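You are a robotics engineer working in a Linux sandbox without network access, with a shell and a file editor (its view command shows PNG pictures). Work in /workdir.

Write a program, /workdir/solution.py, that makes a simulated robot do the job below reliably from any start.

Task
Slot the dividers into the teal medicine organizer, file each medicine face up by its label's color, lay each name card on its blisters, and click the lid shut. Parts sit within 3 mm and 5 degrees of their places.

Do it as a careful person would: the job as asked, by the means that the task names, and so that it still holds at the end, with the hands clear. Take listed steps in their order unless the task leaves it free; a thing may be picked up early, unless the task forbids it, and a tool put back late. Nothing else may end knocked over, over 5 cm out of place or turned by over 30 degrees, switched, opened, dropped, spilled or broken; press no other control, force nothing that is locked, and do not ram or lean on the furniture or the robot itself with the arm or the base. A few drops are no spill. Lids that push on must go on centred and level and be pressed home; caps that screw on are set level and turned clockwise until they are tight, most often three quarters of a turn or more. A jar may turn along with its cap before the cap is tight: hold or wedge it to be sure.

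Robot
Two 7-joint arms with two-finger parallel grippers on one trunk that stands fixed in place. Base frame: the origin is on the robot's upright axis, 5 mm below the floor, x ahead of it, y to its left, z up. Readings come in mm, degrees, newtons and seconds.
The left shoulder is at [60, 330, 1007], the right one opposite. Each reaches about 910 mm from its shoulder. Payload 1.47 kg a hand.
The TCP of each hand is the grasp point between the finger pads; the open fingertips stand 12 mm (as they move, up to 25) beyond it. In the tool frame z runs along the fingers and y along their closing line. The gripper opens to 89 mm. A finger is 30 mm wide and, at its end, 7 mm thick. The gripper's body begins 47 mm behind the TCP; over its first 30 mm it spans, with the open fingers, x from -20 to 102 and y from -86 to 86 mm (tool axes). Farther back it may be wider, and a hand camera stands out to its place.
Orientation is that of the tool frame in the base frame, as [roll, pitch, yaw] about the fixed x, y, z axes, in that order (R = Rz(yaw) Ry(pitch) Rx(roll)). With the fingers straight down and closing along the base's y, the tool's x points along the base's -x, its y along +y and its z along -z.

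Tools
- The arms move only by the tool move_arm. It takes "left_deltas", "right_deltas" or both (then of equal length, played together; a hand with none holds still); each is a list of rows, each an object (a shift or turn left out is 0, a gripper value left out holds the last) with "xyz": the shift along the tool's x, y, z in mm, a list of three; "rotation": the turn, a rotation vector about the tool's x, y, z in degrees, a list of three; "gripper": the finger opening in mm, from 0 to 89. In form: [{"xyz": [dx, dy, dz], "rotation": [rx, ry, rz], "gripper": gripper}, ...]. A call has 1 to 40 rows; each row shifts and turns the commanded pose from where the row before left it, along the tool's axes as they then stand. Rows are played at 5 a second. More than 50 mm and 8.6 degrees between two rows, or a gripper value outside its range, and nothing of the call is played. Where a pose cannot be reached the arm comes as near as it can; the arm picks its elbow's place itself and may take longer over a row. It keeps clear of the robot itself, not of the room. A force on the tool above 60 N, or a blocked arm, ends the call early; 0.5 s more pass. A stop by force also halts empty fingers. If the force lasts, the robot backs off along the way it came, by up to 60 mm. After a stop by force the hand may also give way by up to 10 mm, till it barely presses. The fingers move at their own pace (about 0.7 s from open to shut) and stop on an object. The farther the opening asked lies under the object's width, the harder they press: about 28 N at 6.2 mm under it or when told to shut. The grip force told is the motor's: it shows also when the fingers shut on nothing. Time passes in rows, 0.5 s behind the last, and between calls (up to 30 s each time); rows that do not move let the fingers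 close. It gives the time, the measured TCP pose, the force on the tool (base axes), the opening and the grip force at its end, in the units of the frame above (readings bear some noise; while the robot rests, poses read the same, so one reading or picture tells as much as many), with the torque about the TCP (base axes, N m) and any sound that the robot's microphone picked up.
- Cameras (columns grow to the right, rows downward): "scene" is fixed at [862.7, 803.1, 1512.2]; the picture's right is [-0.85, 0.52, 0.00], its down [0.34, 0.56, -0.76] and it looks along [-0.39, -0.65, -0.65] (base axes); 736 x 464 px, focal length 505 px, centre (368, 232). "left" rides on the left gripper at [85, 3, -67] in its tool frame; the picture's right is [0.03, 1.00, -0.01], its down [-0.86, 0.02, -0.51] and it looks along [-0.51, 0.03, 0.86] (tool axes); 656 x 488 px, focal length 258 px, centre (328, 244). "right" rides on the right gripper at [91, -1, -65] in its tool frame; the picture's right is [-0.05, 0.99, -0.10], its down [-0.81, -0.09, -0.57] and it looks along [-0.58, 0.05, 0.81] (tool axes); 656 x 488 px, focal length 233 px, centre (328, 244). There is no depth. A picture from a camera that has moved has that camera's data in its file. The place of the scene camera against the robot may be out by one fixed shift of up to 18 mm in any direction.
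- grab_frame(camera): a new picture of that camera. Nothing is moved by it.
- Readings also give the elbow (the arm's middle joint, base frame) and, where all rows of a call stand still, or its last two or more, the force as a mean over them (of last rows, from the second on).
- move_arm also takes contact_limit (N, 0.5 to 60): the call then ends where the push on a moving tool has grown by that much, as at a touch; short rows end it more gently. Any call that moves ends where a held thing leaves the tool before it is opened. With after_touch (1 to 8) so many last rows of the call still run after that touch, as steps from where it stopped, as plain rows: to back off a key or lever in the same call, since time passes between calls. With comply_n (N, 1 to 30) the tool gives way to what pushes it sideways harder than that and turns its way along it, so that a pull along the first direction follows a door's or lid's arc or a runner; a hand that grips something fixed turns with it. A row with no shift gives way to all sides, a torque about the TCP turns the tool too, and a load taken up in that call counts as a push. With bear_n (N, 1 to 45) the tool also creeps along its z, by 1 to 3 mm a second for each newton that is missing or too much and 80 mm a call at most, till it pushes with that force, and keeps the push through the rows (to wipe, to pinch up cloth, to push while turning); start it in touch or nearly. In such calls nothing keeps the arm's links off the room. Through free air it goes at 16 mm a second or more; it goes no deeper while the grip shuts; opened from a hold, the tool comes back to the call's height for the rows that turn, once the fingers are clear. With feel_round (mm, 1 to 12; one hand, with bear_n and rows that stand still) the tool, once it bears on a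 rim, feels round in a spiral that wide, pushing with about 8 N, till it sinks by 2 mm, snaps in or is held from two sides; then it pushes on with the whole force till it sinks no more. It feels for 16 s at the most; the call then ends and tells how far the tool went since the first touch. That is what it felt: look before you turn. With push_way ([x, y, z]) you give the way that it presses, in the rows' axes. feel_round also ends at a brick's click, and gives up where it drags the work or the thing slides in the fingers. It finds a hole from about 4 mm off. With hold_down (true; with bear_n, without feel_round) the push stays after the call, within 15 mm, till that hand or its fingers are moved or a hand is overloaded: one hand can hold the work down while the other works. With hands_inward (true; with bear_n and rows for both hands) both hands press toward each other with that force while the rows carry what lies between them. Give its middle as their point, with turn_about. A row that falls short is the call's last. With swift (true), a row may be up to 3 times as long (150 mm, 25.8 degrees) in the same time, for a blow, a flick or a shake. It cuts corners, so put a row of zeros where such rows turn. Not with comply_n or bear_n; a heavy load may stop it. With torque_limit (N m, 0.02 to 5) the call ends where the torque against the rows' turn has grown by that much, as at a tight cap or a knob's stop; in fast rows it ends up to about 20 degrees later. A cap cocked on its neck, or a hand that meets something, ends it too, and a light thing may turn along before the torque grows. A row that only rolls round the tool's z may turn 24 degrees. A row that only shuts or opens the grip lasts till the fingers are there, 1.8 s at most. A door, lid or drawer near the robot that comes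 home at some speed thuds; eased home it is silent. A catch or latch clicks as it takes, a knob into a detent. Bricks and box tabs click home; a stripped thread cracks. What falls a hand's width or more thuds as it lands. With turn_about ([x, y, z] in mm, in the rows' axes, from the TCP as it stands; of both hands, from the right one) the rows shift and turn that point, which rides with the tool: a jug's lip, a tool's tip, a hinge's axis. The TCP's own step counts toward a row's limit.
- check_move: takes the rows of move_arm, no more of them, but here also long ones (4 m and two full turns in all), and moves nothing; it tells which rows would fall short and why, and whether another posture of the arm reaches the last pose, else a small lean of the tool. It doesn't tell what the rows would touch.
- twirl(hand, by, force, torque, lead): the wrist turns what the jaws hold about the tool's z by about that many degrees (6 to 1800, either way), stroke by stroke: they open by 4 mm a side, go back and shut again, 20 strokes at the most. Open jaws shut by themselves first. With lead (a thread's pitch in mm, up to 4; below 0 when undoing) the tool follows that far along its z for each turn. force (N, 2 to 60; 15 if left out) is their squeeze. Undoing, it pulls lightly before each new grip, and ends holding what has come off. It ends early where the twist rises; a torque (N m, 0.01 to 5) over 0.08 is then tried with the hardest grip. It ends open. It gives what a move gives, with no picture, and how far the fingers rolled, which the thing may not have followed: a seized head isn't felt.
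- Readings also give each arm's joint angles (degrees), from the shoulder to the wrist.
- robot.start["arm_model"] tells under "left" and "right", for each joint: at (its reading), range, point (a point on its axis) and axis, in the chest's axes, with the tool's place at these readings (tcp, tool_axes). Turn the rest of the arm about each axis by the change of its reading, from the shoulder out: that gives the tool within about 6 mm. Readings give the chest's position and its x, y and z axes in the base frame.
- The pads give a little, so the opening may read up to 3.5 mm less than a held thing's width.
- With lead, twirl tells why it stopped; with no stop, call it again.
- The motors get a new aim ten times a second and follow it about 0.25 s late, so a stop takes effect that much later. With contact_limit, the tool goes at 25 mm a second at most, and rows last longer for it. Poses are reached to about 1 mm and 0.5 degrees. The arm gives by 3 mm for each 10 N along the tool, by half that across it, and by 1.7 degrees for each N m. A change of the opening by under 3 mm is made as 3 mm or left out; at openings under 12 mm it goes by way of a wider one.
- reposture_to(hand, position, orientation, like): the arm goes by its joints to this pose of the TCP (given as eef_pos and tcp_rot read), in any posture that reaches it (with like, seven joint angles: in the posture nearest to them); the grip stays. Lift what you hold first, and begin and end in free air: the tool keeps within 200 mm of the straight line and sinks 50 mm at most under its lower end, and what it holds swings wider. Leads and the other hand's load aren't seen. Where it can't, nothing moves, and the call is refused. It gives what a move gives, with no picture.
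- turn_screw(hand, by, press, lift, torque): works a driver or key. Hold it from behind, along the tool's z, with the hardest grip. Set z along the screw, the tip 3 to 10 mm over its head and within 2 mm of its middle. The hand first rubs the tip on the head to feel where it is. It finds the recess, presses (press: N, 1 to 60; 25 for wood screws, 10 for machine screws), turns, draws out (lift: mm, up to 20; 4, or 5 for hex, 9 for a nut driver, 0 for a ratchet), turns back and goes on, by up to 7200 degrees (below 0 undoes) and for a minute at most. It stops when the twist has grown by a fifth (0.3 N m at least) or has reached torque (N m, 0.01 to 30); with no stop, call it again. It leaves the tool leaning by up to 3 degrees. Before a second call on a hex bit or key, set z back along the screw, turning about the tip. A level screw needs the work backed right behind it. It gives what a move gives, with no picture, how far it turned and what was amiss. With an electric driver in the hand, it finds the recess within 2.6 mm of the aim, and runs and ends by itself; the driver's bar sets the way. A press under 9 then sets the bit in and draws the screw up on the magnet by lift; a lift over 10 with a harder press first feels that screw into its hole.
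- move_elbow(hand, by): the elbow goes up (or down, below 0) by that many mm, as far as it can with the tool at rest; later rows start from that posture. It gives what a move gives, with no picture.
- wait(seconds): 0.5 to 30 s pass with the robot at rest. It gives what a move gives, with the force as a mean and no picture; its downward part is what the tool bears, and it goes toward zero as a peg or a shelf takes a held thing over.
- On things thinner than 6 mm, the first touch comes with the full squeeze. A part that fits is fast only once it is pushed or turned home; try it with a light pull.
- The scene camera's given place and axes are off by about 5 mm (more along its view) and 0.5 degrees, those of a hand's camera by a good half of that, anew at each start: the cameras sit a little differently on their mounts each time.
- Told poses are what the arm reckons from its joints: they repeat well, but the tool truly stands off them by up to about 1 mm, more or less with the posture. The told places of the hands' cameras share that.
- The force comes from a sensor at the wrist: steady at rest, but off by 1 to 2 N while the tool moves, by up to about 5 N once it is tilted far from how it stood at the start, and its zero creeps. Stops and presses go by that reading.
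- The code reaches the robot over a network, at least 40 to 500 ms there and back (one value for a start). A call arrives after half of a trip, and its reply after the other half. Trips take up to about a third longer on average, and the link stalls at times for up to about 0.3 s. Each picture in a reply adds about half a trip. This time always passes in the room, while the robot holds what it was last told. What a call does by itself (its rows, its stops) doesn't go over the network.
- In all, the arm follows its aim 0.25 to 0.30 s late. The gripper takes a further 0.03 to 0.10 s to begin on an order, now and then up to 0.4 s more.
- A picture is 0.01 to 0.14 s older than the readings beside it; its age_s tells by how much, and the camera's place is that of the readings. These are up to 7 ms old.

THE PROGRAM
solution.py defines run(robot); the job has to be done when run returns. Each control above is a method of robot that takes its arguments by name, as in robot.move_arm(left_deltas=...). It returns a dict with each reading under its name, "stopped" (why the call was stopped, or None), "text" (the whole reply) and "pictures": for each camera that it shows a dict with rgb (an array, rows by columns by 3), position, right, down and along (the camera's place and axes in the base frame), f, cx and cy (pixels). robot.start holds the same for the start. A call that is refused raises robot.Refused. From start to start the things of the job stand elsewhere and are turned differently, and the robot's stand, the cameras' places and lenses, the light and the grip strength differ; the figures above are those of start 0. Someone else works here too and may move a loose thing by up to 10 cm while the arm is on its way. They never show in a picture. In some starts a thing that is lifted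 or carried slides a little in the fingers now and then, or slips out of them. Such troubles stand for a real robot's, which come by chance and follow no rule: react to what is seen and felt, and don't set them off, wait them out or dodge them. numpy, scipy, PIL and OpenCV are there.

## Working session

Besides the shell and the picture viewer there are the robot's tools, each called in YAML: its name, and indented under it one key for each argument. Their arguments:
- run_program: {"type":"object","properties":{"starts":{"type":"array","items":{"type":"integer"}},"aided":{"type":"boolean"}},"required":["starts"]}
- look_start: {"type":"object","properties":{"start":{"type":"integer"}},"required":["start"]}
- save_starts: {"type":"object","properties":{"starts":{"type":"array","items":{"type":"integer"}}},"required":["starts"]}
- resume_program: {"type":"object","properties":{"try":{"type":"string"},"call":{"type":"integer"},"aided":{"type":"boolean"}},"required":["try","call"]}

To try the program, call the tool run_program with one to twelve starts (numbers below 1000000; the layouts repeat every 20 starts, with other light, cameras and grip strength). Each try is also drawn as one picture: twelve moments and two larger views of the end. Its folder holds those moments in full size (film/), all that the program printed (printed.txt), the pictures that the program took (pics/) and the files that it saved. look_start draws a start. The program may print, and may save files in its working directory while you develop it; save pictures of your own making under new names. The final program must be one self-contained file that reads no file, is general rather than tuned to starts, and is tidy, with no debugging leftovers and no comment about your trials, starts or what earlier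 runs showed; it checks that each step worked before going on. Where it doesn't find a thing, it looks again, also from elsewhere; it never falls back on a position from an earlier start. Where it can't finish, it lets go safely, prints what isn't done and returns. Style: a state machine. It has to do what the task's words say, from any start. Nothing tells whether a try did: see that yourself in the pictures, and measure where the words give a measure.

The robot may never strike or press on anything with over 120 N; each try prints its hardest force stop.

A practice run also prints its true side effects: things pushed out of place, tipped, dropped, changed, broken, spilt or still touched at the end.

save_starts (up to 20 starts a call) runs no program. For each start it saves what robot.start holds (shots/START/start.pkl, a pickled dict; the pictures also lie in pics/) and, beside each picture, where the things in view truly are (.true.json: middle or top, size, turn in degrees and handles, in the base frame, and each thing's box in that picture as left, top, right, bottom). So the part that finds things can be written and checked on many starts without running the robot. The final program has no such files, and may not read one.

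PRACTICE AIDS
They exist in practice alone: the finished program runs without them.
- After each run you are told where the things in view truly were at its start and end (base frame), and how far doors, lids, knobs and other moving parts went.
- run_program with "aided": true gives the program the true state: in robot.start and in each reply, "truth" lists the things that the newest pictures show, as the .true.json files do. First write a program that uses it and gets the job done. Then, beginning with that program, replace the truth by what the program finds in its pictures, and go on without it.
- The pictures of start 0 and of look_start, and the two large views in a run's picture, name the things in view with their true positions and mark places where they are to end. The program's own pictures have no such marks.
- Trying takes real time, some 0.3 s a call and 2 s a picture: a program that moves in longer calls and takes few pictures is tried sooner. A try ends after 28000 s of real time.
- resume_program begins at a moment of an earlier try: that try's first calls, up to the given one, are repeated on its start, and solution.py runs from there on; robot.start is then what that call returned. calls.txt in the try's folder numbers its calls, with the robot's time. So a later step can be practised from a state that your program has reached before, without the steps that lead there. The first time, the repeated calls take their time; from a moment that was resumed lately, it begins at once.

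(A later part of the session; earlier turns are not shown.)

```bash
cd /workdir && cat dev/src/d_planner.py
```

```text
# --------------------------------------------------------------------------
# Planning
# --------------------------------------------------------------------------

STANDOFF = 62.0     # how far before a thing or a seat the hand stops to look
GIVE = 2.0          # by which the loose organizer yields to the sloping backs of the fingers

# With their costs: squarely like the label, tipped a little away from the lid, or crosswise.
SEATINGS = (0, np.eye(4)), (8, shift(z=1) @ turn("x", 4)), (45, turn("z", 90))


@dataclass(eq=False)
class Grip:
    """How one hand holds a thing."""
    cost: float
    arm: Arm
    hold: np.ndarray    # the tool's pose in the thing's frame
    width: float        # of the thing between the fingers
    opening: float      # of the fingers on their way to it
    flat: bool = False  # by the edges of something that lies flat


@dataclass
class Plan:
    """How a thing gets to its seat: in one hand, or changing hands at meeting poses."""
    cost: float
    grips: tuple
    seat: np.ndarray
    meetings: tuple = ()


def cheapest(options):
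    """The cheapest of some grips or plans; None if none is possible."""
    return min((option for option in options if option and option.cost < np.inf),
               key=lambda option: option.cost, default=None)


def backed_off(tool, distance=STANDOFF):
    return tool @ shift(z=-distance)


def raised(tool, distance=STANDOFF):
    return shift(z=distance) @ tool


def release_opening(width):
    return max(14.0, width + 3.0)


def holds(kind, offsets=(0, -9, 9)):
    """Ways to hold a kind, leaning about the closing line, with their costs; cheapest first."""
    options = []
    for (rank, bite), lean, offset in itertools.product(
            enumerate(kind.bites), range(-40, 41, 5), (0,) if kind.round else offsets):
        pivot = min(bite - 1, 10)
        corner = 0 if bite > 1 else 15 * np.sign(lean)
        hold = (shift(offset, 0, kind.size[2] / 2 - bite + pivot) @ turn("y", lean) @ DOWN
                @ shift(corner, 0, pivot - fingertip(kind.size[1])))
        options.append((5 * rank + abs(lean) / 5 + (lean / 15) ** 2 + (abs(offset) + abs(corner)) / 2,
                        hold))
    return sorted(options, key=lambda option: option[0])


def aspects(kind):
    """A kind as other kinds, in other frames: one for each side and way to grip it from there."""
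    for order, side in itertools.product(itertools.permutations(range(3)), (1, -1)):
        frame = np.eye(4)[:, [*order, 3]]
        frame[:3, 2] *= side
        frame[:3, 0] = np.cross(frame[:3, 1], frame[:3, 2])
        length, width, height = np.take(kind.size, order)
        if width < 75:
            yield replace(kind, size=(length, width, height), round=False,
                          bites=(15, 9) if height > 5 else (1,)), frame


def crowding(gap, ample):
    """The cost of passing something with so small a gap."""
    return np.inf if gap < 0.2 else 30 * max(0, 1 - gap / ample) ** 2


def room(way, opening, obstacles, inside):
    """The gap that the hand has at some poses, inside the organizer or out of it."""
    hand = way[:, None] @ gripper_blocks(opening)
    gap = clearance(hand, obstacles)
    if inside and gap > -GIVE:
        gap = min(gap + GIVE, clearance(hand[:, PADS], obstacles) - 1)
    return gap


def exposure(tool, scene):
    """The cost of a low camera beyond the work, where things are not measured."""
    camera = moved(inv(scene.box) @ tool, (110, 0, -60))
    beyond = camera[0] - max(HALF_DEPTH, moved(inv(scene.box), tool[:3, 3])[0] + 20)
    return max(0, beyond) / 20 * np.clip((150 - camera[2]) / 60, 0, 2)


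def rate_pick(arm, thing, hold, width, scene, obstacles, bound=np.inf):
    """The grip that takes a thing with a hold, unless it costs more than the bound."""
    tool, best = thing.pose @ hold, None
    way = np.array([backed_off(tool, distance) for distance in np.linspace(0, STANDOFF, 4)])
    cost = (max(arm.strain(way[0]), arm.strain(way[-1])) + exposure(tool, scene)
            + sum(60 for other in scene.shunned if apart(tool, other) < 12 and askew(tool, other) < 18))
    inside = scene.contains(thing.pose)
    margins = {10: 0, 6: 1} if thing.fallen else {18: 0, 12: 1, 7: 2}
    for margin, extra in (margins | ({3.5: 15} if inside else {})).items():
        if cost + extra < bound and tilt(tool @ DOWN) < 52:
            gap = room(way, width + margin, obstacles, inside)
            if cost + extra + crowding(gap, 7) < bound:
                bound = cost + extra + crowding(gap, 7)
                best = Grip(bound, arm, hold, width, width + margin)
    return best


def rate_places(arm, errand, hold, scene, obstacles):
    """The seat turned each way round in which a hold can set the thing down, with the cost."""
    opening = release_opening(errand.kind.size[1])
    seatings = SEATINGS[:1] if errand.kind is DIVIDER or errand.kind.round else SEATINGS
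    for (cost, seating), angle in itertools.product(seatings, errand.kind.spins):
        seat = errand.seat @ seating @ turn("z", angle)
        way = np.array([raised(scene.box @ seat @ hold, d) for d in np.linspace(0, STANDOFF, 4)])
        cost += max(arm.strain(way[0]), arm.strain(way[-1]))
        if cost < np.inf:
            cost += crowding(room(way, opening, obstacles, True), 7)
        if cost < np.inf:
            yield cost, seat


def plan_transfer(arms, thing, errand, scene):
    """The best way for one hand to take a thing to its seat, or None."""
    kind, obstacles = thing.kind, scene.obstacles(but=thing)
    best = Plan(np.inf, (), errand.seat)
    for (cost, hold), arm in itertools.product(holds(kind), arms):
        cost += norm(thing.pose[:3, 3] - arm.shoulder) / 100
        places = list(rate_places(arm, errand, hold, scene, obstacles)) if cost < best.cost else []
        bound = max((best.cost - cost - place_cost for place_cost, _ in places), default=0)
        for angle in kind.spins if bound > 0 else ():
            grip = rate_pick(arm, thing, turn("z", angle) @ hold, kind.size[1], scene, obstacles, bound)
            for place_cost, seat in places if grip else ():
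                seat = seat @ turn("z", -angle)
                swing = abs(heading(inv(thing.pose) @ scene.box @ seat)) / (15 if kind is CARD else 120)
                best = cheapest([best, Plan(cost + grip.cost + place_cost + swing, (grip,), seat)]) or best
    return cheapest([best])


def find_meeting(giver, taker, scene, obstacles):
    """A pose of the thing in free air at which each hand leans to its own side, or None."""
    left, right = (-grip.hold[:3, 2] for grip in sorted((giver, taker), key=lambda g: -g.arm.side))
    across = unit(left - right)
    up = unit(left + right + 0.001 * np.cross(across, giver.hold[:3, 0]))
    axes = np.eye(4)
    axes[:3, :3] = np.cross(across, up), across, up
    best = 30, None
    for y, yaw, pitch in itertools.product((-170, 0, 170), (0, -25, 25), (0, -25, 25)):
        pose = level(*moved(scene.box, (-35, y, 150)), yaw) @ turn("y", pitch) @ axes
        cost = (abs(yaw) + abs(pitch)) / 10 + abs(pose[1, 3]) / 40
        for grip, distance in itertools.product((giver, taker), (0, STANDOFF)):
            tool = backed_off(pose @ grip.hold, distance)
            cost += grip.arm.strain(tool)
            if cost < best[0]:
                cost += crowding(clearance(tool @ gripper_blocks(grip.opening), obstacles), 20)
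        if cost < best[0]:
            best = cost, pose
    return best[1]


def first_grips(arms, thing, scene, obstacles):
    """Every way to take a thing as it lies, cheapest first."""
    grips = []
    for arm, (aspect, frame) in itertools.product(arms, aspects(thing.kind)):
        end = max(aspect.size[0] / 2 - 11, 9)
        options = holds(aspect, (0, -end, end)) if (thing.pose @ frame)[2, 2] > 0.35 else ()
        for (cost, hold), angle in itertools.product(options, (0, 180)):
            grip = rate_pick(arm, thing, frame @ turn("z", angle) @ hold, aspect.size[1], scene, obstacles)
            if grip:
                flat = aspect.size[2] < 5
                grips.append(replace(grip, cost=grip.cost + cost * (1 + 2 * flat) + 15 * flat, flat=flat))
    return sorted(grips, key=lambda grip: grip.cost)


def middle_grips(arm, kind):
    """Ways to hold a thing squarely from any side while the other hand changes its grip."""
    return [Grip(cost, arm, frame @ turn("z", angle) @ hold, aspect.size[1], aspect.size[1] + 16)
            for aspect, frame in aspects(kind) if aspect.size[2] > 5
            for cost, hold in holds(aspect)[:1] for angle in (0, 180)]


def last_grips(arms, errand, scene, obstacles):
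    """Ways to hold a thing for setting it down, each with its seat, cheapest first."""
    kind, options = errand.kind, []
    for arm, (cost, hold) in itertools.product(arms, holds(kind)):
        places = rate_places(arm, errand, hold, scene, obstacles)
        place_cost, seat = min(places, key=lambda place: place[0], default=(np.inf, None))
        for angle in range(0, 360, 90 if kind.round else 180) if place_cost < np.inf else ():
            grip = Grip(cost + place_cost, arm, turn("z", angle) @ hold, kind.size[1], kind.size[1] + 16)
            options.append((grip, seat @ turn("z", -angle)))
    return sorted(options, key=lambda option: option[0].cost)


def plan_handover(arms, thing, errand, scene):
    """A way to take a thing as it lies and pass it from hand to hand, once or twice; or None."""
    @functools.cache
    def meeting(*grips):
        hands = [np.concatenate([backed_off(grip.hold, distance) @ gripper_blocks(grip.opening)
                                 for distance in (0, 25)]) for grip in grips]
        return find_meeting(*grips, scene, obstacles) if clearance(*hands, enough=3) > 2 else None

    obstacles = scene.obstacles(but=thing)
    firsts, lasts = first_grips(arms, thing, scene, obstacles), last_grips(arms, errand, scene, obstacles)
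    middles = [grip for arm in arms for grip in middle_grips(arm, thing.kind)]
    chains = [((first, last), seat) for first in firsts[:120] for last, seat in lasts[:80]]
    chains += [((first, middle, last), seat)
               for first in firsts[:30] for middle in middles for last, seat in lasts[:20]]
    plans = [Plan(sum(30 + grip.cost for grip in grips) - 30, grips, seat) for grips, seat in chains
             if all(giver.arm is not taker.arm for giver, taker in itertools.pairwise(grips))]
    for plan in sorted(plans, key=lambda plan: plan.cost):
        if all(meeting(*pair) is not None for pair in itertools.pairwise(plan.grips)):
            return replace(plan, meetings=tuple(meeting(*pair) for pair in itertools.pairwise(plan.grips)))
    return None


def plan_errand(arms, thing, errand, scene):
    plan = plan_transfer(arms, thing, errand, scene)
    if plan and plan.cost < 80:
        return plan
    return cheapest([plan, plan_handover(arms, thing, errand, scene)])


def plan_drag(arms, thing, scene):
    """An arm and two poses for sliding a flat thing with the fingertips to where there is room."""
    (frame, size), obstacles = thing.kind.broadside, scene.obstacles(but=thing)
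    x, y, z = thing.pose[:3, 3]
    start, plate = level(x, y, scene.counter + 8, heading(thing.pose @ frame)), np.diag([*size / 2, 1])
    pinches = [turn("z", angle) @ backed_off(DOWN, fingertip(width + 7)) @ gripper_blocks(width + 7)[:8]
               for angle, width in ((90, size[0]), (0, size[1]))]
    ends = []
    for slide in itertools.product(range(-32, 33, 8), range(-32, 33, 8), (0,), (0, -25, 25)):
        way = np.array([start @ level(*np.multiply(slide, part)) for part in (0.5, 1)])
        if way[1, 0, 3] >= min(x, scene.box[0, 3] - 50) and clearance(way @ plate, obstacles) > -1:
            gap = max(clearance(way[1] @ pinch, obstacles, enough=8) for pinch in pinches)
            ends.append((abs(norm(slide) - 15) / 5 - 3 * gap, way[1]))
    best = np.inf, None, None
    for (cost, end), arm, yaw in itertools.product(sorted(ends, key=lambda end: end[0])[:12],
                                                   arms, range(0, 360, 30)):
        tools = np.array([level(*pose[:2, 3], max(z, scene.counter + 4) + fingertip(0), heading(pose) + yaw)
                          @ DOWN for pose in (start, end)])
        cost += (max(map(arm.strain, [*tools, raised(tools[0])])) + apart(arm.pose, start) / 200
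                 + crowding(clearance(tools[:, None] @ gripper_blocks(0), obstacles), 6))
        if cost < best[0]:
            best = cost, arm, tools
    if best[1] is None:
        raise Setback(f"the fallen {thing.kind.name} cannot be got at")
    return best[1:]


def plan_route(arm, target, movers, scene, obstacles):
    """Poses that take the hand to the target, round the lid and the last joint's dead zone."""
    ends = arm.stance, arm.stance_of(target)
    wanted = min(8, *(clearance(pose @ movers, obstacles) - 1 for pose in (arm.pose, target)))

    def detours(stance):
        outward = np.sign(moved(inv(scene.box), stance[:3])[1])
        for x, y, z in ((0, 0, 0), (0, 0, 30), (-60, 0, 0), (0, 60, 0), (-70, 60, 30),
                        (-130, 20, 0), (-30, 0, 120), (-200, 40, 20), (-60, 110, 60)):
            yield np.array([*scene.box[:3, :3] @ (x, outward * y, z), 0, 0, 0])

    best = -np.inf, None
    for leave, arrive in sorted(itertools.product(*map(detours, ends)),
                                key=lambda pair: norm(pair[0]) + norm(pair[1])):
        corners = ends[0], ends[0] + leave, ends[1] + arrive, ends[1]
        path = []
        for a, b in zip(corners, corners[1:]):
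            yaw = arm.azimuth(b) - arm.azimuth(a) + arm.side * (b[3] - a[3])
            count = int(np.ceil(max(norm(b[:3] - a[:3]) / 44, norm((yaw, *(b - a)[4:])) / 7.2)))
            path += [arm.pose_at(stance) for stance in np.linspace(a, b, count + 1)[1:]]
        path = path or [target]
        if all(160 < arm.posture(pose)[0] < arm.REACH + 2 for pose in path):
            gap = clearance(np.array(path)[:, None] @ movers, obstacles)
            if gap >= wanted:
                return path
            best = max(best, (gap, path), key=lambda option: option[0])
    if best[0] < 1:
        raise Setback(f"the {arm.name} hand finds no clear way")
    return best[1]


def plan_swing(arms, scene):
    """An arm and its poses for taking the lid's edge between the fingers and leading it down.

    The poses are: over the edge, astride it, with the lid nearly upright, the same with
    the fingers narrowed to a loose cage, and from there along the lid's arc.
    """
    def pose(angle, opening, across, side, lean, slack=3.0):
        edge = moved(lid_frame(angle), (LID_LENGTH, across, 0))
        return (scene.box @ shift(*edge) @ turn("y", -lean) @ turn("z", -90 * side) @ DOWN
                @ shift(0, side * (slack - opening / 2), 17 - fingertip(opening)))

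    best = np.inf, None, None
    upright = min(scene.lid, 104)
    for arm, across, side, lean in itertools.product(arms, (-85, -45, 45, 85), (-1, 1), range(0, 30, 5)):
        astride = pose(scene.lid, 80, across, side, lean, slack=13)
        poses = [backed_off(astride, 36), astride, pose(upright, 80, across, side, lean),
                 pose(upright, 24, across, side, lean)]
        poses += [pose(angle, 24, across, side, np.interp(angle, (15, 85), (35, lean)),
                       np.interp(angle, (60, 100), (18, 3)))
                  for angle in np.linspace(upright, 14, 16)[1:]]
        cost = max(map(arm.strain, poses)) + lean + abs(across) / 40 \
            + abs(arm.posture(astride)[1] - arm.stance[3]) / 90 + apart(arm.pose, astride) / 200
        if cost < best[0]:
            best = cost, arm, poses
    if best[1] is None:
        raise Setback("the lid's edge is out of reach")
    return best[1:]
```

```bash
cd /workdir && cat dev/src/e_views.py
```

```text
# --------------------------------------------------------------------------
# Pictures
# --------------------------------------------------------------------------

# The middle and half width of each colour's hue, and the saturations over which it sets in.
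HUES = {"red": (-1, 16, 0.2, 0.55), "yellow": (50, 12, 0.3, 0.7), "green": (143, 27, 0.1, 0.3),
        "teal": (178, 30, 0.08, 0.25), "blue": (222, 20, 0.14, 0.36),
        "purple": (266, 28, 0.1, 0.35), "pink": (331, 22, 0.1, 0.32), "wood": (28, 14, 0.25, 0.5)}
ANY = "any"         # stands for a face that is just brighter or darker than what is round it
FAINT = "faint"     # the same for a white face, where a slight difference has to do


def ramp(values, zero, one):
    return np.clip((values - zero) / (one - zero), 0, 1)


def neutralizing(colours):
    """The gains that make some colours gray on the whole, the dark and the glaring left out."""
    total = colours[np.abs(colours.max(axis=1) - 165.0) < 75].sum(axis=0) + 1000.0
    return total.mean() / total


def disc(width):
    return cv2.getStructuringElement(cv2.MORPH_ELLIPSE, (width, width))


def sample(image, pixels):
    """An image's values between its pixels."""
    rows = pixels.reshape(-1, pixels.shape[-2], 2).astype(np.float32)
    values = cv2.remap(image, rows, None, cv2.INTER_LINEAR, borderMode=cv2.BORDER_REPLICATE)
    return values.reshape(pixels.shape[:-1] + image.shape[2:])


def likeness(rgb, colour):
    """How much each pixel is of a colour, from 0 to 1; for ANY, how bright it is."""
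    hue, saturation, value = cv2.split(cv2.cvtColor(rgb, cv2.COLOR_RGB2HSV))
    if colour == ANY:
        return ramp(value, 40, 240)
    if colour == FAINT:
        return rgb.min(axis=2) / 50
    if colour == "blank":
        smooth = np.log(cv2.GaussianBlur(rgb.min(axis=2), (0, 0), 0.8) + 40)
        relief = cv2.morphologyEx(smooth, cv2.MORPH_GRADIENT, disc(5))
        return ramp(saturation, 0.4, 0.05) * ramp(value, 40, 100) * ramp(relief, 0.08, 0.025)
    if colour == "black":
        return ramp(value, 115, 35)
    if colour == "white":
        return ramp(saturation, 0.36, 0.1) * ramp(value, 40, 140)
    if colour == "white line":
        whiteness = rgb.min(axis=2)
        ridge = cv2.morphologyEx(whiteness, cv2.MORPH_TOPHAT, disc(9))
        return ramp(ridge / (whiteness + 30), 0.02, 0.25) ** 0.7 * likeness(rgb, "white")
    if colour == "teal line":
        coolness = np.log((rgb[..., 1] + rgb[..., 2] + 40) / (2 * rgb[..., 0] + 40))
        return ramp(cv2.morphologyEx(coolness, cv2.MORPH_TOPHAT, disc(15)), 0.03, 0.2)
    middle, half_width, pale, full = HUES[colour]
    return (ramp(np.abs(wrap(hue - middle)), half_width + 5, half_width - 5)
            * ramp(saturation, pale, full) * ramp(saturation * value, 8, 20))


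class View:
    """A hand camera's picture, with the hand as it stood."""

    def __init__(self, eye, picture):
        self.eye, self.rgb = eye, picture["rgb"].astype(np.float32)
        self.focal, self.centre = picture["f"], np.array([picture["cx"], picture["cy"]]) - 0.5
        self.tool, self.opening = camera_pose(picture) @ inv(eye.told_mount), eye.arm.opening
        self.screens = [*self.tool @ swollen(gripper_blocks(self.opening)[:10], 2)]
        self.tints = {}

    @property
    def camera(self):
        return self.tool @ self.eye.mount

    def project(self, points):
        seen = moved(inv(self.camera), points)
        return seen[..., :2] / np.maximum(seen[..., 2:], 1) * self.focal + self.centre

    def lift(self, pixels, height):
        """Where the rays through pixels meet a level plane."""
        camera, slopes = self.camera, (np.asarray(pixels) - self.centre) / self.focal
        rays = slopes @ camera[:3, :2].T + camera[:3, 2]
        return camera[:3, 3] + rays * (height - camera[2, 3]) / np.minimum(rays[..., 2:], -0.05)

    def behind(self, screens):
        """The same view, with more blocks that hide things."""
        view = copy.copy(self)
        view.screens = [*self.screens, *screens]
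        return view

    def shows(self, points):
        """Which points are in the picture, and behind neither the gripper nor a screen."""
        framed = (np.abs(self.project(points) - self.centre) < self.centre - 4).all(axis=-1)
        inverse = inv(np.reshape(self.screens, (-1, 4, 4)))
        start = (inverse @ self.camera[:, 3])[:, :3, None]
        way = inverse[:, :3, :3] @ (points - self.camera[:3, 3]).T + 1e-9
        crossings = (-1 - start) / way, (1 - start) / way
        enter, leave = np.minimum(*crossings).max(axis=1), np.maximum(*crossings).min(axis=1)
        return framed & ~((0 < enter) & (enter < np.minimum(leave, 0.98))).any(axis=0)

    def tint(self, colour):
        if colour not in self.tints:
            rgb = cv2.GaussianBlur(self.rgb, (0, 0), 0.7) * np.float32(self.eye.gains)
            self.tints[colour] = np.float32(likeness(rgb, colour))
        return self.tints[colour]


def camera_pose(picture):
    pose = shift(*picture["position"])
    axes = np.transpose([picture["right"], picture["down"], picture["along"]])
    pose[:3, :3] = Rotation.from_matrix(axes).as_matrix()
    return pose


class Patch:
    """A prism of one colour, hanging from the middle of its top face; flat if it has no depth."""

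    def __init__(self, colour, frame, size, round=False, spacing=2.5, sides=range(4)):
        self.colour, self.frame, self.size = colour, frame, (*size, 0)[:3]
        if round:
            angles = np.linspace(0, 2 * np.pi, int(np.pi * size[0] / spacing), endpoint=False)
            self.normals = np.stack([np.cos(angles), np.sin(angles), 0 * angles], axis=1)
            self.points = self.normals * size[0] / 2
        else:
            rim = [(turn("z", 90 * side)[:3, :3], size[side % 2] / 2, along)
                   for side in sides for along in spread(size[1 - side % 2], spacing)]
            self.normals = np.array([axes[:, 0] for axes, _, _ in rim])
            self.points = np.array([axes @ (out, along, 0) for axes, out, along in rim])

    def repeated(self, xs, ys):
        offsets = [(x, y, 0) for x in xs for y in ys]
        self.points = np.concatenate([self.points + offset for offset in offsets])
        self.normals = np.tile(self.normals, (len(offsets), 1))
        return self

    def excess(self, inside, outside):
        return np.abs(inside - outside) if self.colour in (ANY, FAINT) else inside - outside

    def outline(self, eye):
        """Points of its silhouette as seen from eye, with the ways out of it and along it."""
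        eye = moved(inv(self.frame), eye)
        facing = ((eye - self.points) * self.normals).sum(axis=1) > 0
        points = self.points - np.outer(facing, (0, 0, self.size[2]))
        axes, count = self.frame[:3, :3].T, len(points) * (eye[2] > 0.2 * norm(eye))
        return np.array([moved(self.frame, points), self.normals @ axes,
                         np.cross((0, 0, 1), self.normals) @ axes])[:, :count]


class Barrel(Patch):
    """The silhouette of a cylinder about its own middle, from whichever side."""

    def outline(self, eye):
        rims = np.concatenate([self.points + (0, 0, end * self.size[2] / 2) for end in (-1, 1)])
        seen = (rims - eye) @ null_space([eye]) / ((rims - eye) @ unit(eye))[:, None]
        ring = rims[cv2.convexHull(np.float32(1000 * seen), returnPoints=False)[:, 0]]
        points, along = np.swapaxes([((a + b) / 2 + step * unit(b - a), unit(b - a))
                                     for a, b in zip(ring, np.roll(ring, 1, axis=0))
                                     for step in spread(norm(b - a), 2.5)], 0, 1)
        across = unit(np.cross(along, points - eye))
        return np.array([points, across * np.sign((across * points).sum(axis=1))[:, None], along])


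def spread(length, spacing):
    """Places at about that spacing along a stretch that lies evenly about zero."""
    count = max(1, round(length / spacing))
    return ((np.arange(count) + 0.5) / count - 0.5) * length


@dataclass
class Model:
    """What a thing looks like: its patches, and the blocks of its own that may hide them."""
    patches: list
    blocks: tuple = ()

    def outlines(self, view, pose):
        """Each patch, with as much of its outline as the view shows."""
        eye = moved(inv(pose), view.camera[:3, 3])
        view = view.behind([pose @ part for part in self.blocks])
        for patch in self.patches:
            outline = patch.outline(eye)
            outline = outline[:, view.shows(moved(pose, outline[0]))]
            if outline.size:
                yield patch, outline


@dataclass
class Edges:
    """Points of a model, and the edges that were found for them in a view."""
    view: View
    points: np.ndarray
    pixels: np.ndarray
    normals: np.ndarray
    weights: np.ndarray

    def misses(self, pose):
        return ((self.view.project(moved(pose, self.points)) - self.pixels) * self.normals).sum(1)


def find_edges(view, model, pose, reach):
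    """Looks across a model's outline, reach pixels each way, for where its colour ends."""
    found = [(np.zeros((0, 3)), np.zeros((0, 2)), np.zeros((0, 2)), np.zeros(0))]
    steps = np.arange(-reach - 2, reach + 2.1, 0.5)
    for patch, (points, outward, along) in model.outlines(view, pose):
        pixels, beyond, ahead = view.project(moved(pose, [points, points + outward, points + along]))
        normals = unit(ahead - pixels) @ ((0, 1), (-1, 0))
        normals *= np.sign(((beyond - pixels) * normals).sum(axis=1, keepdims=True))
        lines = pixels[:, None] + steps[:, None] * normals[:, None]
        tint, rgb = sample(view.tint(patch.colour), lines), sample(view.rgb, lines)
        drop = np.clip(2 * patch.excess(tint[:, :-8], tint[:, 8:]), 0, 1)
        slope = norm(rgb[:, 3:-5] - rgb[:, 5:-3], axis=-1)
        rating = drop * np.sqrt(slope) * (1 - 0.6 * np.abs(steps[4:-4]) / reach)
        peaks = slope[:, 1:-1] >= np.maximum(slope[:, :-2], slope[:, 2:])
        rows, best = np.arange(len(points)), (rating[:, 1:-1] * peaks).argmax(axis=1)
        before, peak, after = (slope[rows, best + i] for i in range(3))
        offsets = steps[best + 5] + 0.25 * np.clip(
            (after - before) / (2 * peak - before - after + 1e-6), -1, 1)
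        found.append((points, pixels + offsets[:, None] * normals, normals,
                      drop[rows, best + 1] * peaks[rows, best]))
    return Edges(view, *map(np.concatenate, zip(*found)))


def contrast(views, model, pose, margin, offsets=((0, 0, 0),)):
    """For offsets from a pose: how much more colour lies inside the outline than outside."""
    total, count = np.zeros(len(offsets)), 10
    for view in views:
        for patch, (points, outward, _) in model.outlines(view, pose):
            inside, outside = (
                sample(view.tint(patch.colour),
                       view.project(moved(pose, points + way * outward) + np.array(offsets)[:, None]))
                for way in (-min(margin, min(patch.size[:2]) / 2), margin))
            total += patch.excess(inside, outside).sum(axis=1)
            count += len(points)
    return total / count


def search(views, model, guesses, span, step):
    """The pose with the best contrast on a grid about any of the guesses."""
    grid = np.arange(-span, span + 0.1, step)
    offsets = np.array([(x, y, 0) for x in grid for y in grid])
    ratings = np.array([contrast(views, model, guess, max(step, 2.5), offsets)
                        for guess in guesses])
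    guess, offset = np.unravel_index(ratings.argmax(), ratings.shape)
    return shift(*offsets[offset]) @ guesses[guess]


def softened(misses, reach):
    """Misses in pixels, such that their squares grow ever more slowly beyond a part of reach."""
    return np.sign(misses) * np.sqrt(np.log1p((4 * misses / reach) ** 2))


@dataclass
class Fit:
    pose: np.ndarray
    share: float    # of the visible outline that lies on edges
    count: int      # of such outline points
    rating: float = 0.0


def refine(views, model, pose, rise=0.0, lean=0.0, reaches=(8, 4, 2.5)):
    """Fits a model to the views' edges, its height free by about rise and its tilt by lean."""
    def posed(change):
        turned = spin(change[3:] * (lean, lean, 1))
        turned[:3, 3] = pose[:3, 3] + change[:3] * (1, 1, rise)
        return turned @ shift(*-pose[:3, 3]) @ pose

    change = np.zeros(6)
    for reach in reaches:
        edges = [find_edges(view, model, posed(change), reach) for view in views]
        change = least_squares(
            lambda change: np.concatenate(
                [change * (0.05, 0.05, 3, 3, 3, 0.05)]
                + [e.weights * softened(e.misses(posed(change)), reach) for e in edges]),
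            change, max_nfev=12).x
    hits = np.concatenate([(e.weights > 0.3) & (np.abs(e.misses(posed(change))) < 1.5) for e in edges])
    return Fit(posed(change), hits.sum() / max(len(hits), 1), hits.sum())


def vetted(views, model, pose):
    """A pose as the two views bear it out that do so best, each with a small error of its own."""
    fits = [refine([view], model, pose, reaches=(4, 2.5)) for view in views]
    for view, fit in zip(views, fits):
        fit.rating = fit.share * contrast([view], model, fit.pose, 2.5)[0]
    first, second = sorted(fits + [Fit(pose, 0, 0)] * 2, key=lambda fit: -fit.rating)[:2]
    return Fit(pose, (first.share + second.share) / 2, first.count + second.count,
               (first.rating + second.rating) / 2)


class Eye:
    """A hand's camera, with its place on the hand and its white balance."""

    def __init__(self, robot, arm):
        self.robot, self.arm = robot, arm
        picture = robot.start["pictures"][arm.name]
        self.mount = self.told_mount = inv(arm.pose) @ camera_pose(picture)
        self.gains = neutralizing(picture["rgb"].reshape(-1, 3)) ** 0.65
        self.first = View(self, picture)

    def look(self):
        return View(self, self.robot.grab_frame(camera=self.arm.name)["pictures"][self.arm.name])

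    def find_mount(self, views):
        """Corrects the camera's place by where the views show the wide open fingers."""
        view = copy.copy(views[0])
        view.rgb, view.screens, view.tints = np.max([v.rgb for v in views], axis=0), [], {}
        fit = refine([view], finger_model(view.opening), view.tool, rise=30, reaches=(16, 10, 5, 2.5))
        if fit.share > 0.8:
            self.mount = inv(fit.pose) @ view.camera
        return fit.share > 0.8

    def balance(self, view, box):
        """Takes the black and white parts of the floor labels for neutral."""
        points = moved(box, [(x + 13.5 + a, y + b, FLOOR) for x in ROWS for y in COLUMNS
                             for a in spread(27, 1.5) for b in spread(54, 1.5)])
        points = points[view.behind(box @ swollen(ORGANIZER, 3)).shows(points)]
        self.gains, view.tints = neutralizing(sample(view.rgb, view.project(points))), {}
```

```bash
cd /workdir && cat dev/src/f_finding.py dev/src/g_fallen.py
```

```text
# --------------------------------------------------------------------------
# What things look like, and finding them
# --------------------------------------------------------------------------

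SIGHT = 450.0       # beyond this from the camera the small things are too small to tell


def finger_model(opening):
    """The edges of the open fingers that the hand's own camera sees against the room."""
    model = []
    for side in (-1, 1):
        front = shift(15, side * (opening / 2 + 5), 3.5) @ turn("y", 90)
        pad = shift(-1.2, side * opening / 2, -2) @ turn("z", -90 * side) @ turn("y", 90)
        model += [Patch("black", front, (15, 5), spacing=0.8, sides=(2, 2 - side)),
                  Patch("black", pad, (26, 26), spacing=2, sides=(2, 2 + side))]
    return Model(model)


def organizer_model(scene):
    """The outline but for the hinge's side, and the labels; with the lid down, the outline."""
    if scene.lid < 60:
        return Model([Patch("teal", shift(z=RIM + 3), (154, 234, RIM + 1))])
    model = [Patch("teal", shift(z=RIM - 0.5), (149.2, 229, 40.8), spacing=5, sides=(1, 2, 3))]
    model += [Patch("white", shift(x + 13.5, y, FLOOR), (33, 60), spacing=5)
              for x in ROWS for y in COLUMNS]
    for colour, (x, y) in scene.labels.items():
        model += [Patch(colour, shift(x - 11.5, y, FLOOR), (17, 60), spacing=5),
                  Patch(colour, shift(x + 35, y, 29.8) @ turn("y", -90), (16, 60), spacing=5)]
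    return Model(model, scene.contents())


def lid_model():
    rims = (80, -116.5, (140, 2)), (80, 116.5, (140, 2)), (154, 0, (2, 220))
    return Model([Patch("teal line", shift(x, y, -2) @ turn("x", face), size, spacing=6)
                  for x, y, size in rims for face in (0, 180)])


def thing_model(kind, colour):
    top = shift(z=kind.size[2] / 2)
    if kind is BUNDLE:
        pill = Patch(colour, level(0, 0, 7.7, 1.5), (9, 9), round=True)
        return Model([pill.repeated((-16, 0, 16), (-8, 8))])
    if kind is DIVIDER:
        faces = [(top, 69, (0, 2))] + [
            (turn("z", side) @ shift(34.5, 0, 2.5) @ turn("y", 90), 31, (0,)) for side in (0, 180)]
        return Model([Patch("white line", frame, (length, 2), spacing=spacing, sides=sides)
                      for frame, length, ends in faces
                      for spacing, sides in ((2.5, (1, 3)), (0.5, ends))])
    if kind is CARD:
        return Model([Patch(colour, top, kind.size)])
    size = np.subtract(kind.size, 1.8 * kind.round)
    return Model([Patch(colour, top, size, kind.round), Patch(ANY, top, size[:2], kind.round)])


def blobs(mask, gap):
    """The pixels of a mask's areas, largest first; gaps of some pixels don't part them."""
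    groups = cv2.connectedComponents(cv2.dilate(np.uint8(mask), disc(gap)))[1] * mask
    sizes = np.bincount(groups.ravel())[1:]
    return [np.argwhere(groups == i + 1)[:, ::-1] for i in np.argsort(-sizes)[:12] if sizes[i] > 60]


def strokes(view):
    """The ends of the thin white lines in a picture."""
    mask = np.uint8(view.tint("white line") > 0.4)
    lines = cv2.HoughLinesP(mask, 1, np.pi / 180, 25, minLineLength=25, maxLineGap=2)
    return [] if lines is None else list(lines.reshape(-1, 2, 2))


def footprint(view, pixels, height):
    """The level pose, length and width of the rectangle round pixels that lie at a height."""
    (x, y), (a, b), angle = cv2.minAreaRect(np.float32(view.lift(pixels, height)[:, :2]))
    return level(x, y, height, angle + 90 * (a < b)), max(a, b), min(a, b)


def find_organizer(view):
    """The organizer's pose from one picture; its size there tells how far below it stands."""
    model, best = organizer_model(Scene()), Fit(None, 0, 0)
    teal = binary_fill_holes(binary_closing(view.tint("teal") > 0.5, disc(5)))
    for pixels in blobs(binary_opening(teal, disc(11)), 1)[:2]:
        drop = 100 * 245 / footprint(view, pixels, view.camera[2, 3] - 100)[1]
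        for side in (-90, 90):
            guesses = [footprint(view, pixels, view.camera[2, 3] - drop * scale)[0]
                       @ level(0, 0, -RIM / 2, side + angle)
                       for scale in (0.84, 0.92, 1, 1.08) for angle in (-7, 0, 7)]
            pose = search([view], model, guesses, 30, 6)
            fit = refine([view], model, pose, rise=60, reaches=(10, 7, 4, 2.5))
            if fit.share > 0.6 and fit.count > max(best.count, 120):
                best = fit
    return best


def fit_organizer(views, scene):
    """The organizer's pose, looked for ever farther from where it was."""
    model = organizer_model(scene)
    fits = []
    for span, step, angles in ((9, 3, (0,)), (30, 5, (-6, 0, 6)), (120, 6, range(-30, 31, 6))):
        pose = search(views, model, [scene.box @ turn("z", a) for a in angles], span, step)
        fits.append(refine(views, model, pose, rise=2.0 * (scene.lid > 60)))
        if fits[-1].share > 0.75 and fits[-1].count > 100:
            break
    return max(fits, key=lambda fit: fit.share * fit.count)


def lid_angle(views, box):
    angles, model = np.arange(80, 150, 1.0), lid_model()
    ratings = [contrast(views, model, box @ lid_frame(angle), 4)[0] for angle in angles]
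    return angles[np.convolve(ratings, (1, 2, 1), "same").argmax()]


def read_labels(view, box):
    """Each colour's compartment, by the floor labels; None if one of them is not plain."""
    cells = list(itertools.product(ROWS, COLUMNS))
    bands = moved(box, [[(x - 7 + a, y + b, FLOOR) for a in spread(5, 1) for b in spread(40, 2)]
                        for x, y in cells])
    match = np.array([sample(view.tint(colour), view.project(bands)).mean(axis=1)
                      for colour in MEDICINES])
    colours, places = linear_sum_assignment(-match)
    if match[colours, places].min() > 0.4:
        return {colour: cells[place] for colour, place in zip(MEDICINES, places)}
    return None


def fit_thing(views, kind, colour, guesses, span=8, sweep=12):
    """The best fit for a thing within span mm and sweep degrees of any of the guesses."""
    model = thing_model(kind, colour)
    step, angle = (1.5, 2.5) if kind is DIVIDER else (2.5, 7.5)
    angles = [0] if kind.round else spread(2 * sweep + angle, angle)
    guesses = [guess @ turn("z", angle) for guess in guesses for angle in angles]
    return refine(views, model, search(views, model, guesses, span, step), reaches=(6, 4, 2.5))


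def sightings(view, kind, colour, height):
    """Poses at which one picture seems to show a thing whose middle is at a height."""
    guesses = []
    for pixels in strokes(view) if kind is DIVIDER else blobs(view.tint(colour) > 0.5, 11):
        pose, length, width = footprint(view, pixels, height + kind.size[2] / 2 * (kind is DIVIDER))
        pose[2, 3] = height
        if (0.55 < length / kind.size[0] < 3 and width > 0.4 * kind.size[1] - 1
                and apart(pose, view.camera) < SIGHT
                and not any(apart(pose, other) < 6 for other in guesses)):
            guesses.append(pose)
            span = max(10, abs(length - kind.size[0]) / 2)
            fit = fit_thing([view], kind, colour, [pose], span, 3 if kind is DIVIDER else 90)
            if fit.share > 0.4:
                yield fit.pose


def slid(views, pose):
    """A divider's pose, moved along its length to where its edges show best, its ends above all."""
    patches, steps = thing_model(DIVIDER, "white").patches, np.arange(-25, 25.1, 0.5)
    ratings = contrast(views, Model(patches + patches[1:2]), pose, 1.5, np.outer(steps, pose[:3, 0]))
    return pose @ shift(steps[np.convolve(ratings, (1, 2, 3, 2, 1), "same").argmax()])


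def settle(views, kind, colour, pose, scene):
    """Fits a thing with its height free, and sets it on the rest that this height tells."""
    model = thing_model(kind, colour)
    fit = refine(views, model, pose, rise=15, reaches=(6, 4, 2.5))
    rests = {FLOOR, kind.seat_height} if scene.contains(fit.pose) else kind.rests
    gap = min((scene.counter + rest + kind.size[2] / 2 - fit.pose[2, 3] for rest in rests), key=abs)
    ray = fit.pose[:3, 3] - views[0].camera[:3, 3]
    resting = refine(views, model, shift(*ray * gap / ray[2]) @ fit.pose, reaches=(4, 2.5))
    pose = (resting if abs(gap) < 3.5 or resting.share > fit.share - 0.1 else fit).pose
    return slid(views, pose) if kind is DIVIDER else pose


def possible(kind, pose, scene):
    """Whether a thing can stand there: in no wall, and no divider along the labels' margins."""
    pose = inv(scene.box) @ pose
    walls = np.array([*ORGANIZER, HINGE @ block((-4, 6), (-115, 115), (-43, 0))])
    margin = kind is DIVIDER and scene.contains(scene.box @ pose) and abs(pose[1, 0]) > 0.5
    return not margin and clearance(pose, walls) > 3 and clearance(pose @ kind.block, walls) > -3


def measure(views, thing, scene):
    """A thing's fit in close views, if the last and one more show it about where it was."""
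    kind, colour = thing.kind, thing.colour
    pose = settle(views, kind, colour, fit_thing(views, kind, colour, [thing.pose]).pose, scene)
    models = [thing_model(kind, colour)] + [body_model(kind, colour)] * (kind is DIVIDER)
    fits = [[refine([view], model, pose, reaches=(4, 2.5)) for model in models] for view in views]
    *others, last = (max(fit.share * (apart(fit.pose, pose) < 4) for fit in own) for own in fits)
    worse, better = sorted((max(others), last))
    if kind.round:
        pose[:3, :3] = thing.pose[:3, :3]
    if worse > (0.6 if kind is DIVIDER else 0.3) and better > 0.45 and possible(kind, pose, scene):
        return Fit(pose, worse, len(views))
    return None


def nearest(views, pose, count):
    """The views that show a place from nearest by."""
    showing = [view for view in views if view.shows(pose[None, :3, 3])[0]]
    return sorted(showing, key=lambda view: apart(pose, view.camera))[:count]


def find_things(views, kind, colour, scene):
    """Where the views agree on things of that kind and colour, the plainest first."""
    model, fits, things = thing_model(kind, colour), [], []
    for view in views:
        for pose in sightings(view, kind, colour, scene.counter + kind.rests[0] + kind.size[2] / 2):
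            near = nearest(views, pose @ shift(z=kind.size[2] / 2), 3)
            if len(near) > 1:
                fits.append(vetted(near, model, settle(near, kind, colour, pose, scene)))
    share, rating = (0.62, 0.38) if kind is DIVIDER else (0.42, 0.14)
    for fit in sorted(fits, key=lambda fit: -fit.rating):
        if (fit.share > share and fit.rating > rating and fit.count > 50
                and possible(kind, fit.pose, scene)
                and all(apart(fit.pose, thing.pose) > 18 for thing in things)):
            yaw = heading(inv(scene.box) @ fit.pose) + 90
            things.append(Thing(kind, colour, fit.pose @ turn("z", wrap(yaw, 180) - yaw)))
    return things


def find_holder(views, scene):
    """The dividers' holder, under those that stand in it or where it was; None if not seen."""
    dividers = [thing.pose for thing in scene.loose(DIVIDER)]
    guesses = [thing.pose for thing in scene.loose(HOLDER)] + [
        level(*pose[:2, 3], scene.counter + HOLDER.size[2] / 2, heading(pose) + 90) @ shift(slot)
        for pose in dividers if tilt(pose) < 5 for slot in (-48, -16, 16, 48)]
    views = [view.behind([pose @ swollen(DIVIDER.block, 1) for pose in dividers]) for view in views]
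    fits = [fit_thing(near, HOLDER, "wood", [guess], sweep=0)
            for guess in guesses if (near := nearest(views, guess, 3))]
    fit = max((fit for fit in fits if fit.share > 0.45), key=lambda fit: fit.share, default=None)
    return fit and Thing(HOLDER, "wood", fit.pose)


# --------------------------------------------------------------------------
# Things that have fallen and lie any way up
# --------------------------------------------------------------------------

VOXEL = 3.0


def body_model(kind, colour):
    """A thing's silhouette as a block, from whichever side."""
    patches = []
    for frame in [turn("x", a) for a in (0, 90, 180, 270)] + [turn("y", a) for a in (90, 270)]:
        size = np.abs(kind.size @ frame[:3, :3])
        if min(size[:2]) > 5:
            patches.append(Patch(FAINT if kind is DIVIDER else colour,
                                 frame @ shift(z=size[2] / 2), size))
    return Model(patches)


def section(size, margin):
    """Points all over the level section of a block, short of its sides by a margin."""
    return np.array([(x, y, 0) for x in spread(size[0] - 2 * margin, 1.5)
                     for y in spread(size[1] - 2 * margin, 1.5)])


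def coloured(views, colour, points):
    """How much each point seems to have a colour, in the views that show it."""
    total, weights = 0.3, 1.0
    for view in views:
        weight = view.shows(points) * (1000 / norm(points - view.camera[:3, 3], axis=1)) ** 2
        total = total + weight * sample(view.tint(colour), view.project(points))
        weights = weights + weight
    return total / weights


def blankness(views, pose):
    """How plain and white a divider's face would be at that pose."""
    frame, size = DIVIDER.broadside
    return coloured(views, "blank", moved(pose @ frame, section(size, 3))).mean()


def fallen_guesses(views, kind, colour, scene):
    """Poses at which a thing's section fills space that has its colour in all views."""
    frame, size = kind.broadside
    grid = moved(scene.box, np.mgrid[-170:200:VOXEL, -450:480:VOXEL, 2:50:VOXEL].transpose(1, 2, 3, 0))
    cloud = np.float32([coloured(views, colour, slab.reshape(-1, 3)) for slab in grid])
    cloud = cloud.reshape(grid.shape[:3])
    samples = section(size, 3), Patch(colour, frame, size + 3, spacing=1).points
    bins, options = [spread(29 * VOXEL, VOXEL)[1:] - VOXEL / 2] * 3, []
    tips = [turn("x", a) for a in range(-75, 91, 15)] + [turn("y", a) for a in range(-75, 91, 15) if a]
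    for yaw, tip in itertools.product(range(0, 180, 12), tips):
        axes = turn("z", yaw) @ tip
        inside, outside = (np.histogramdd(moved(axes, s), bins)[0] / len(s) for s in samples)
        ratings = fftconvolve(cloud, np.float32(inside - 0.8 * outside), "same")
        lowest = np.abs(axes[2, :3]) @ size / 2 - 4
        ratings[grid[..., 2] < scene.counter + lowest] = 0
        middle = grid.reshape(-1, 3)[ratings.argmax()]
        options.append((ratings.max(), level(*middle, heading(scene.box)) @ axes @ inv(frame)))
    guesses = []
    for _, pose in sorted(options, key=lambda option: -option[0]):
        if sum(apart(pose, other) < 20 for other in guesses) < 4:
            guesses.append(pose)
    return guesses[:32]


def squareness(views, pose):
    """How much squarer a divider's corners are at its top than at its bottom, where they are cut."""
    sums = np.full((2, 2), 50.0)
    for view in views:
        own = refine([view], body_model(DIVIDER, "white"), pose, rise=6, lean=6, reaches=(3, 2)).pose
        for end, (row, edge) in itertools.product((-1, 1), enumerate((-1, 1))):
            points = moved(own, [(end * (34.5 - inset), 0, edge * (18 - inset)) for inset in (4, 0.7, -1.5)])
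            if view.shows(points).all():
                inside, corner, outside = sample(view.rgb, view.project(points))
                step = outside - inside
                sums[row] += np.array([(corner - inside) @ step, step @ step]) / (1 + step @ step / 1600)
    bottom, top = sums[:, 0] / sums[:, 1]
    return bottom - top


def measure_fallen(views, thing, scene):
    """Fits a fallen thing freely, lays it level if it nearly is, and tells its top from its bottom."""
    kind, model = thing.kind, body_model(thing.kind, thing.colour)
    pose = refine(views, model, thing.pose, rise=30, lean=30, reaches=(8, 6, 4, 2.5)).pose
    axis = np.abs(pose[2, :3]).argmax()
    if abs(pose[2, axis]) > np.cos(np.radians(6)):
        levelling = spin(np.degrees(np.cross(pose[:3, axis], (0, 0, np.sign(pose[2, axis])))))
        pose[:3, :3] = levelling[:3, :3] @ pose[:3, :3]
        pose = refine(views, model, pose, rise=30, reaches=(4, 2.5)).pose
        rests = (FLOOR, RIM) if scene.contains(pose) else (0, HOLDER.size[2])
        gap = min((scene.counter + rest + kind.size[axis] / 2 - pose[2, 3] for rest in rests), key=abs)
        pose = refine(views, model, shift(z=gap * (abs(gap) < 4)) @ pose, reaches=(4, 2.5)).pose
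    fit = vetted(views, model, pose)
    fill = blankness(views, pose)
    if fit.share < 0.68 or fit.count < 60 or fill < 0.5:
        return None
    return replace(fit, pose=pose @ turn("x", 180 * (squareness(views, pose) < 0)),
                   rating=refine(views, model, pose, reaches=(2.5,)).share * fill ** 2)


def find_fallen(views, kind, colour, scene):
    """Where things of that kind and colour lie other than upright, the plainest first."""
    fits = [measure_fallen(near, Thing(kind, colour, guess), scene)
            for guess in fallen_guesses(views, kind, "blank", scene) if (near := nearest(views, guess, 5))]
    things = []
    for fit in sorted(filter(None, fits), key=lambda fit: -fit.rating):
        if fit.rating > 0.28 and all(apart(fit.pose, thing.pose) > 45 for thing in things):
            things.append(Thing(kind, colour, fit.pose))
    return [thing for thing in things if thing.fallen]


def with_fallen(views, standing, scene):
    """The fallen dividers, and those of the standing ones that are not just their edges."""
    screens = [*scene.box @ scene.contents(), *(t.pose @ swollen(DIVIDER.block, 1) for t in standing)]
    fallen = find_fallen([view.behind(screens) for view in views], DIVIDER, "white", scene)
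    plates = np.reshape([thing.block for thing in fallen], (-1, 4, 4))
    return fallen + [thing for thing in standing
                     if clearance(thing.pose @ block((-9, 9), (-1, 1), (8, 14)), plates) > 2]
```

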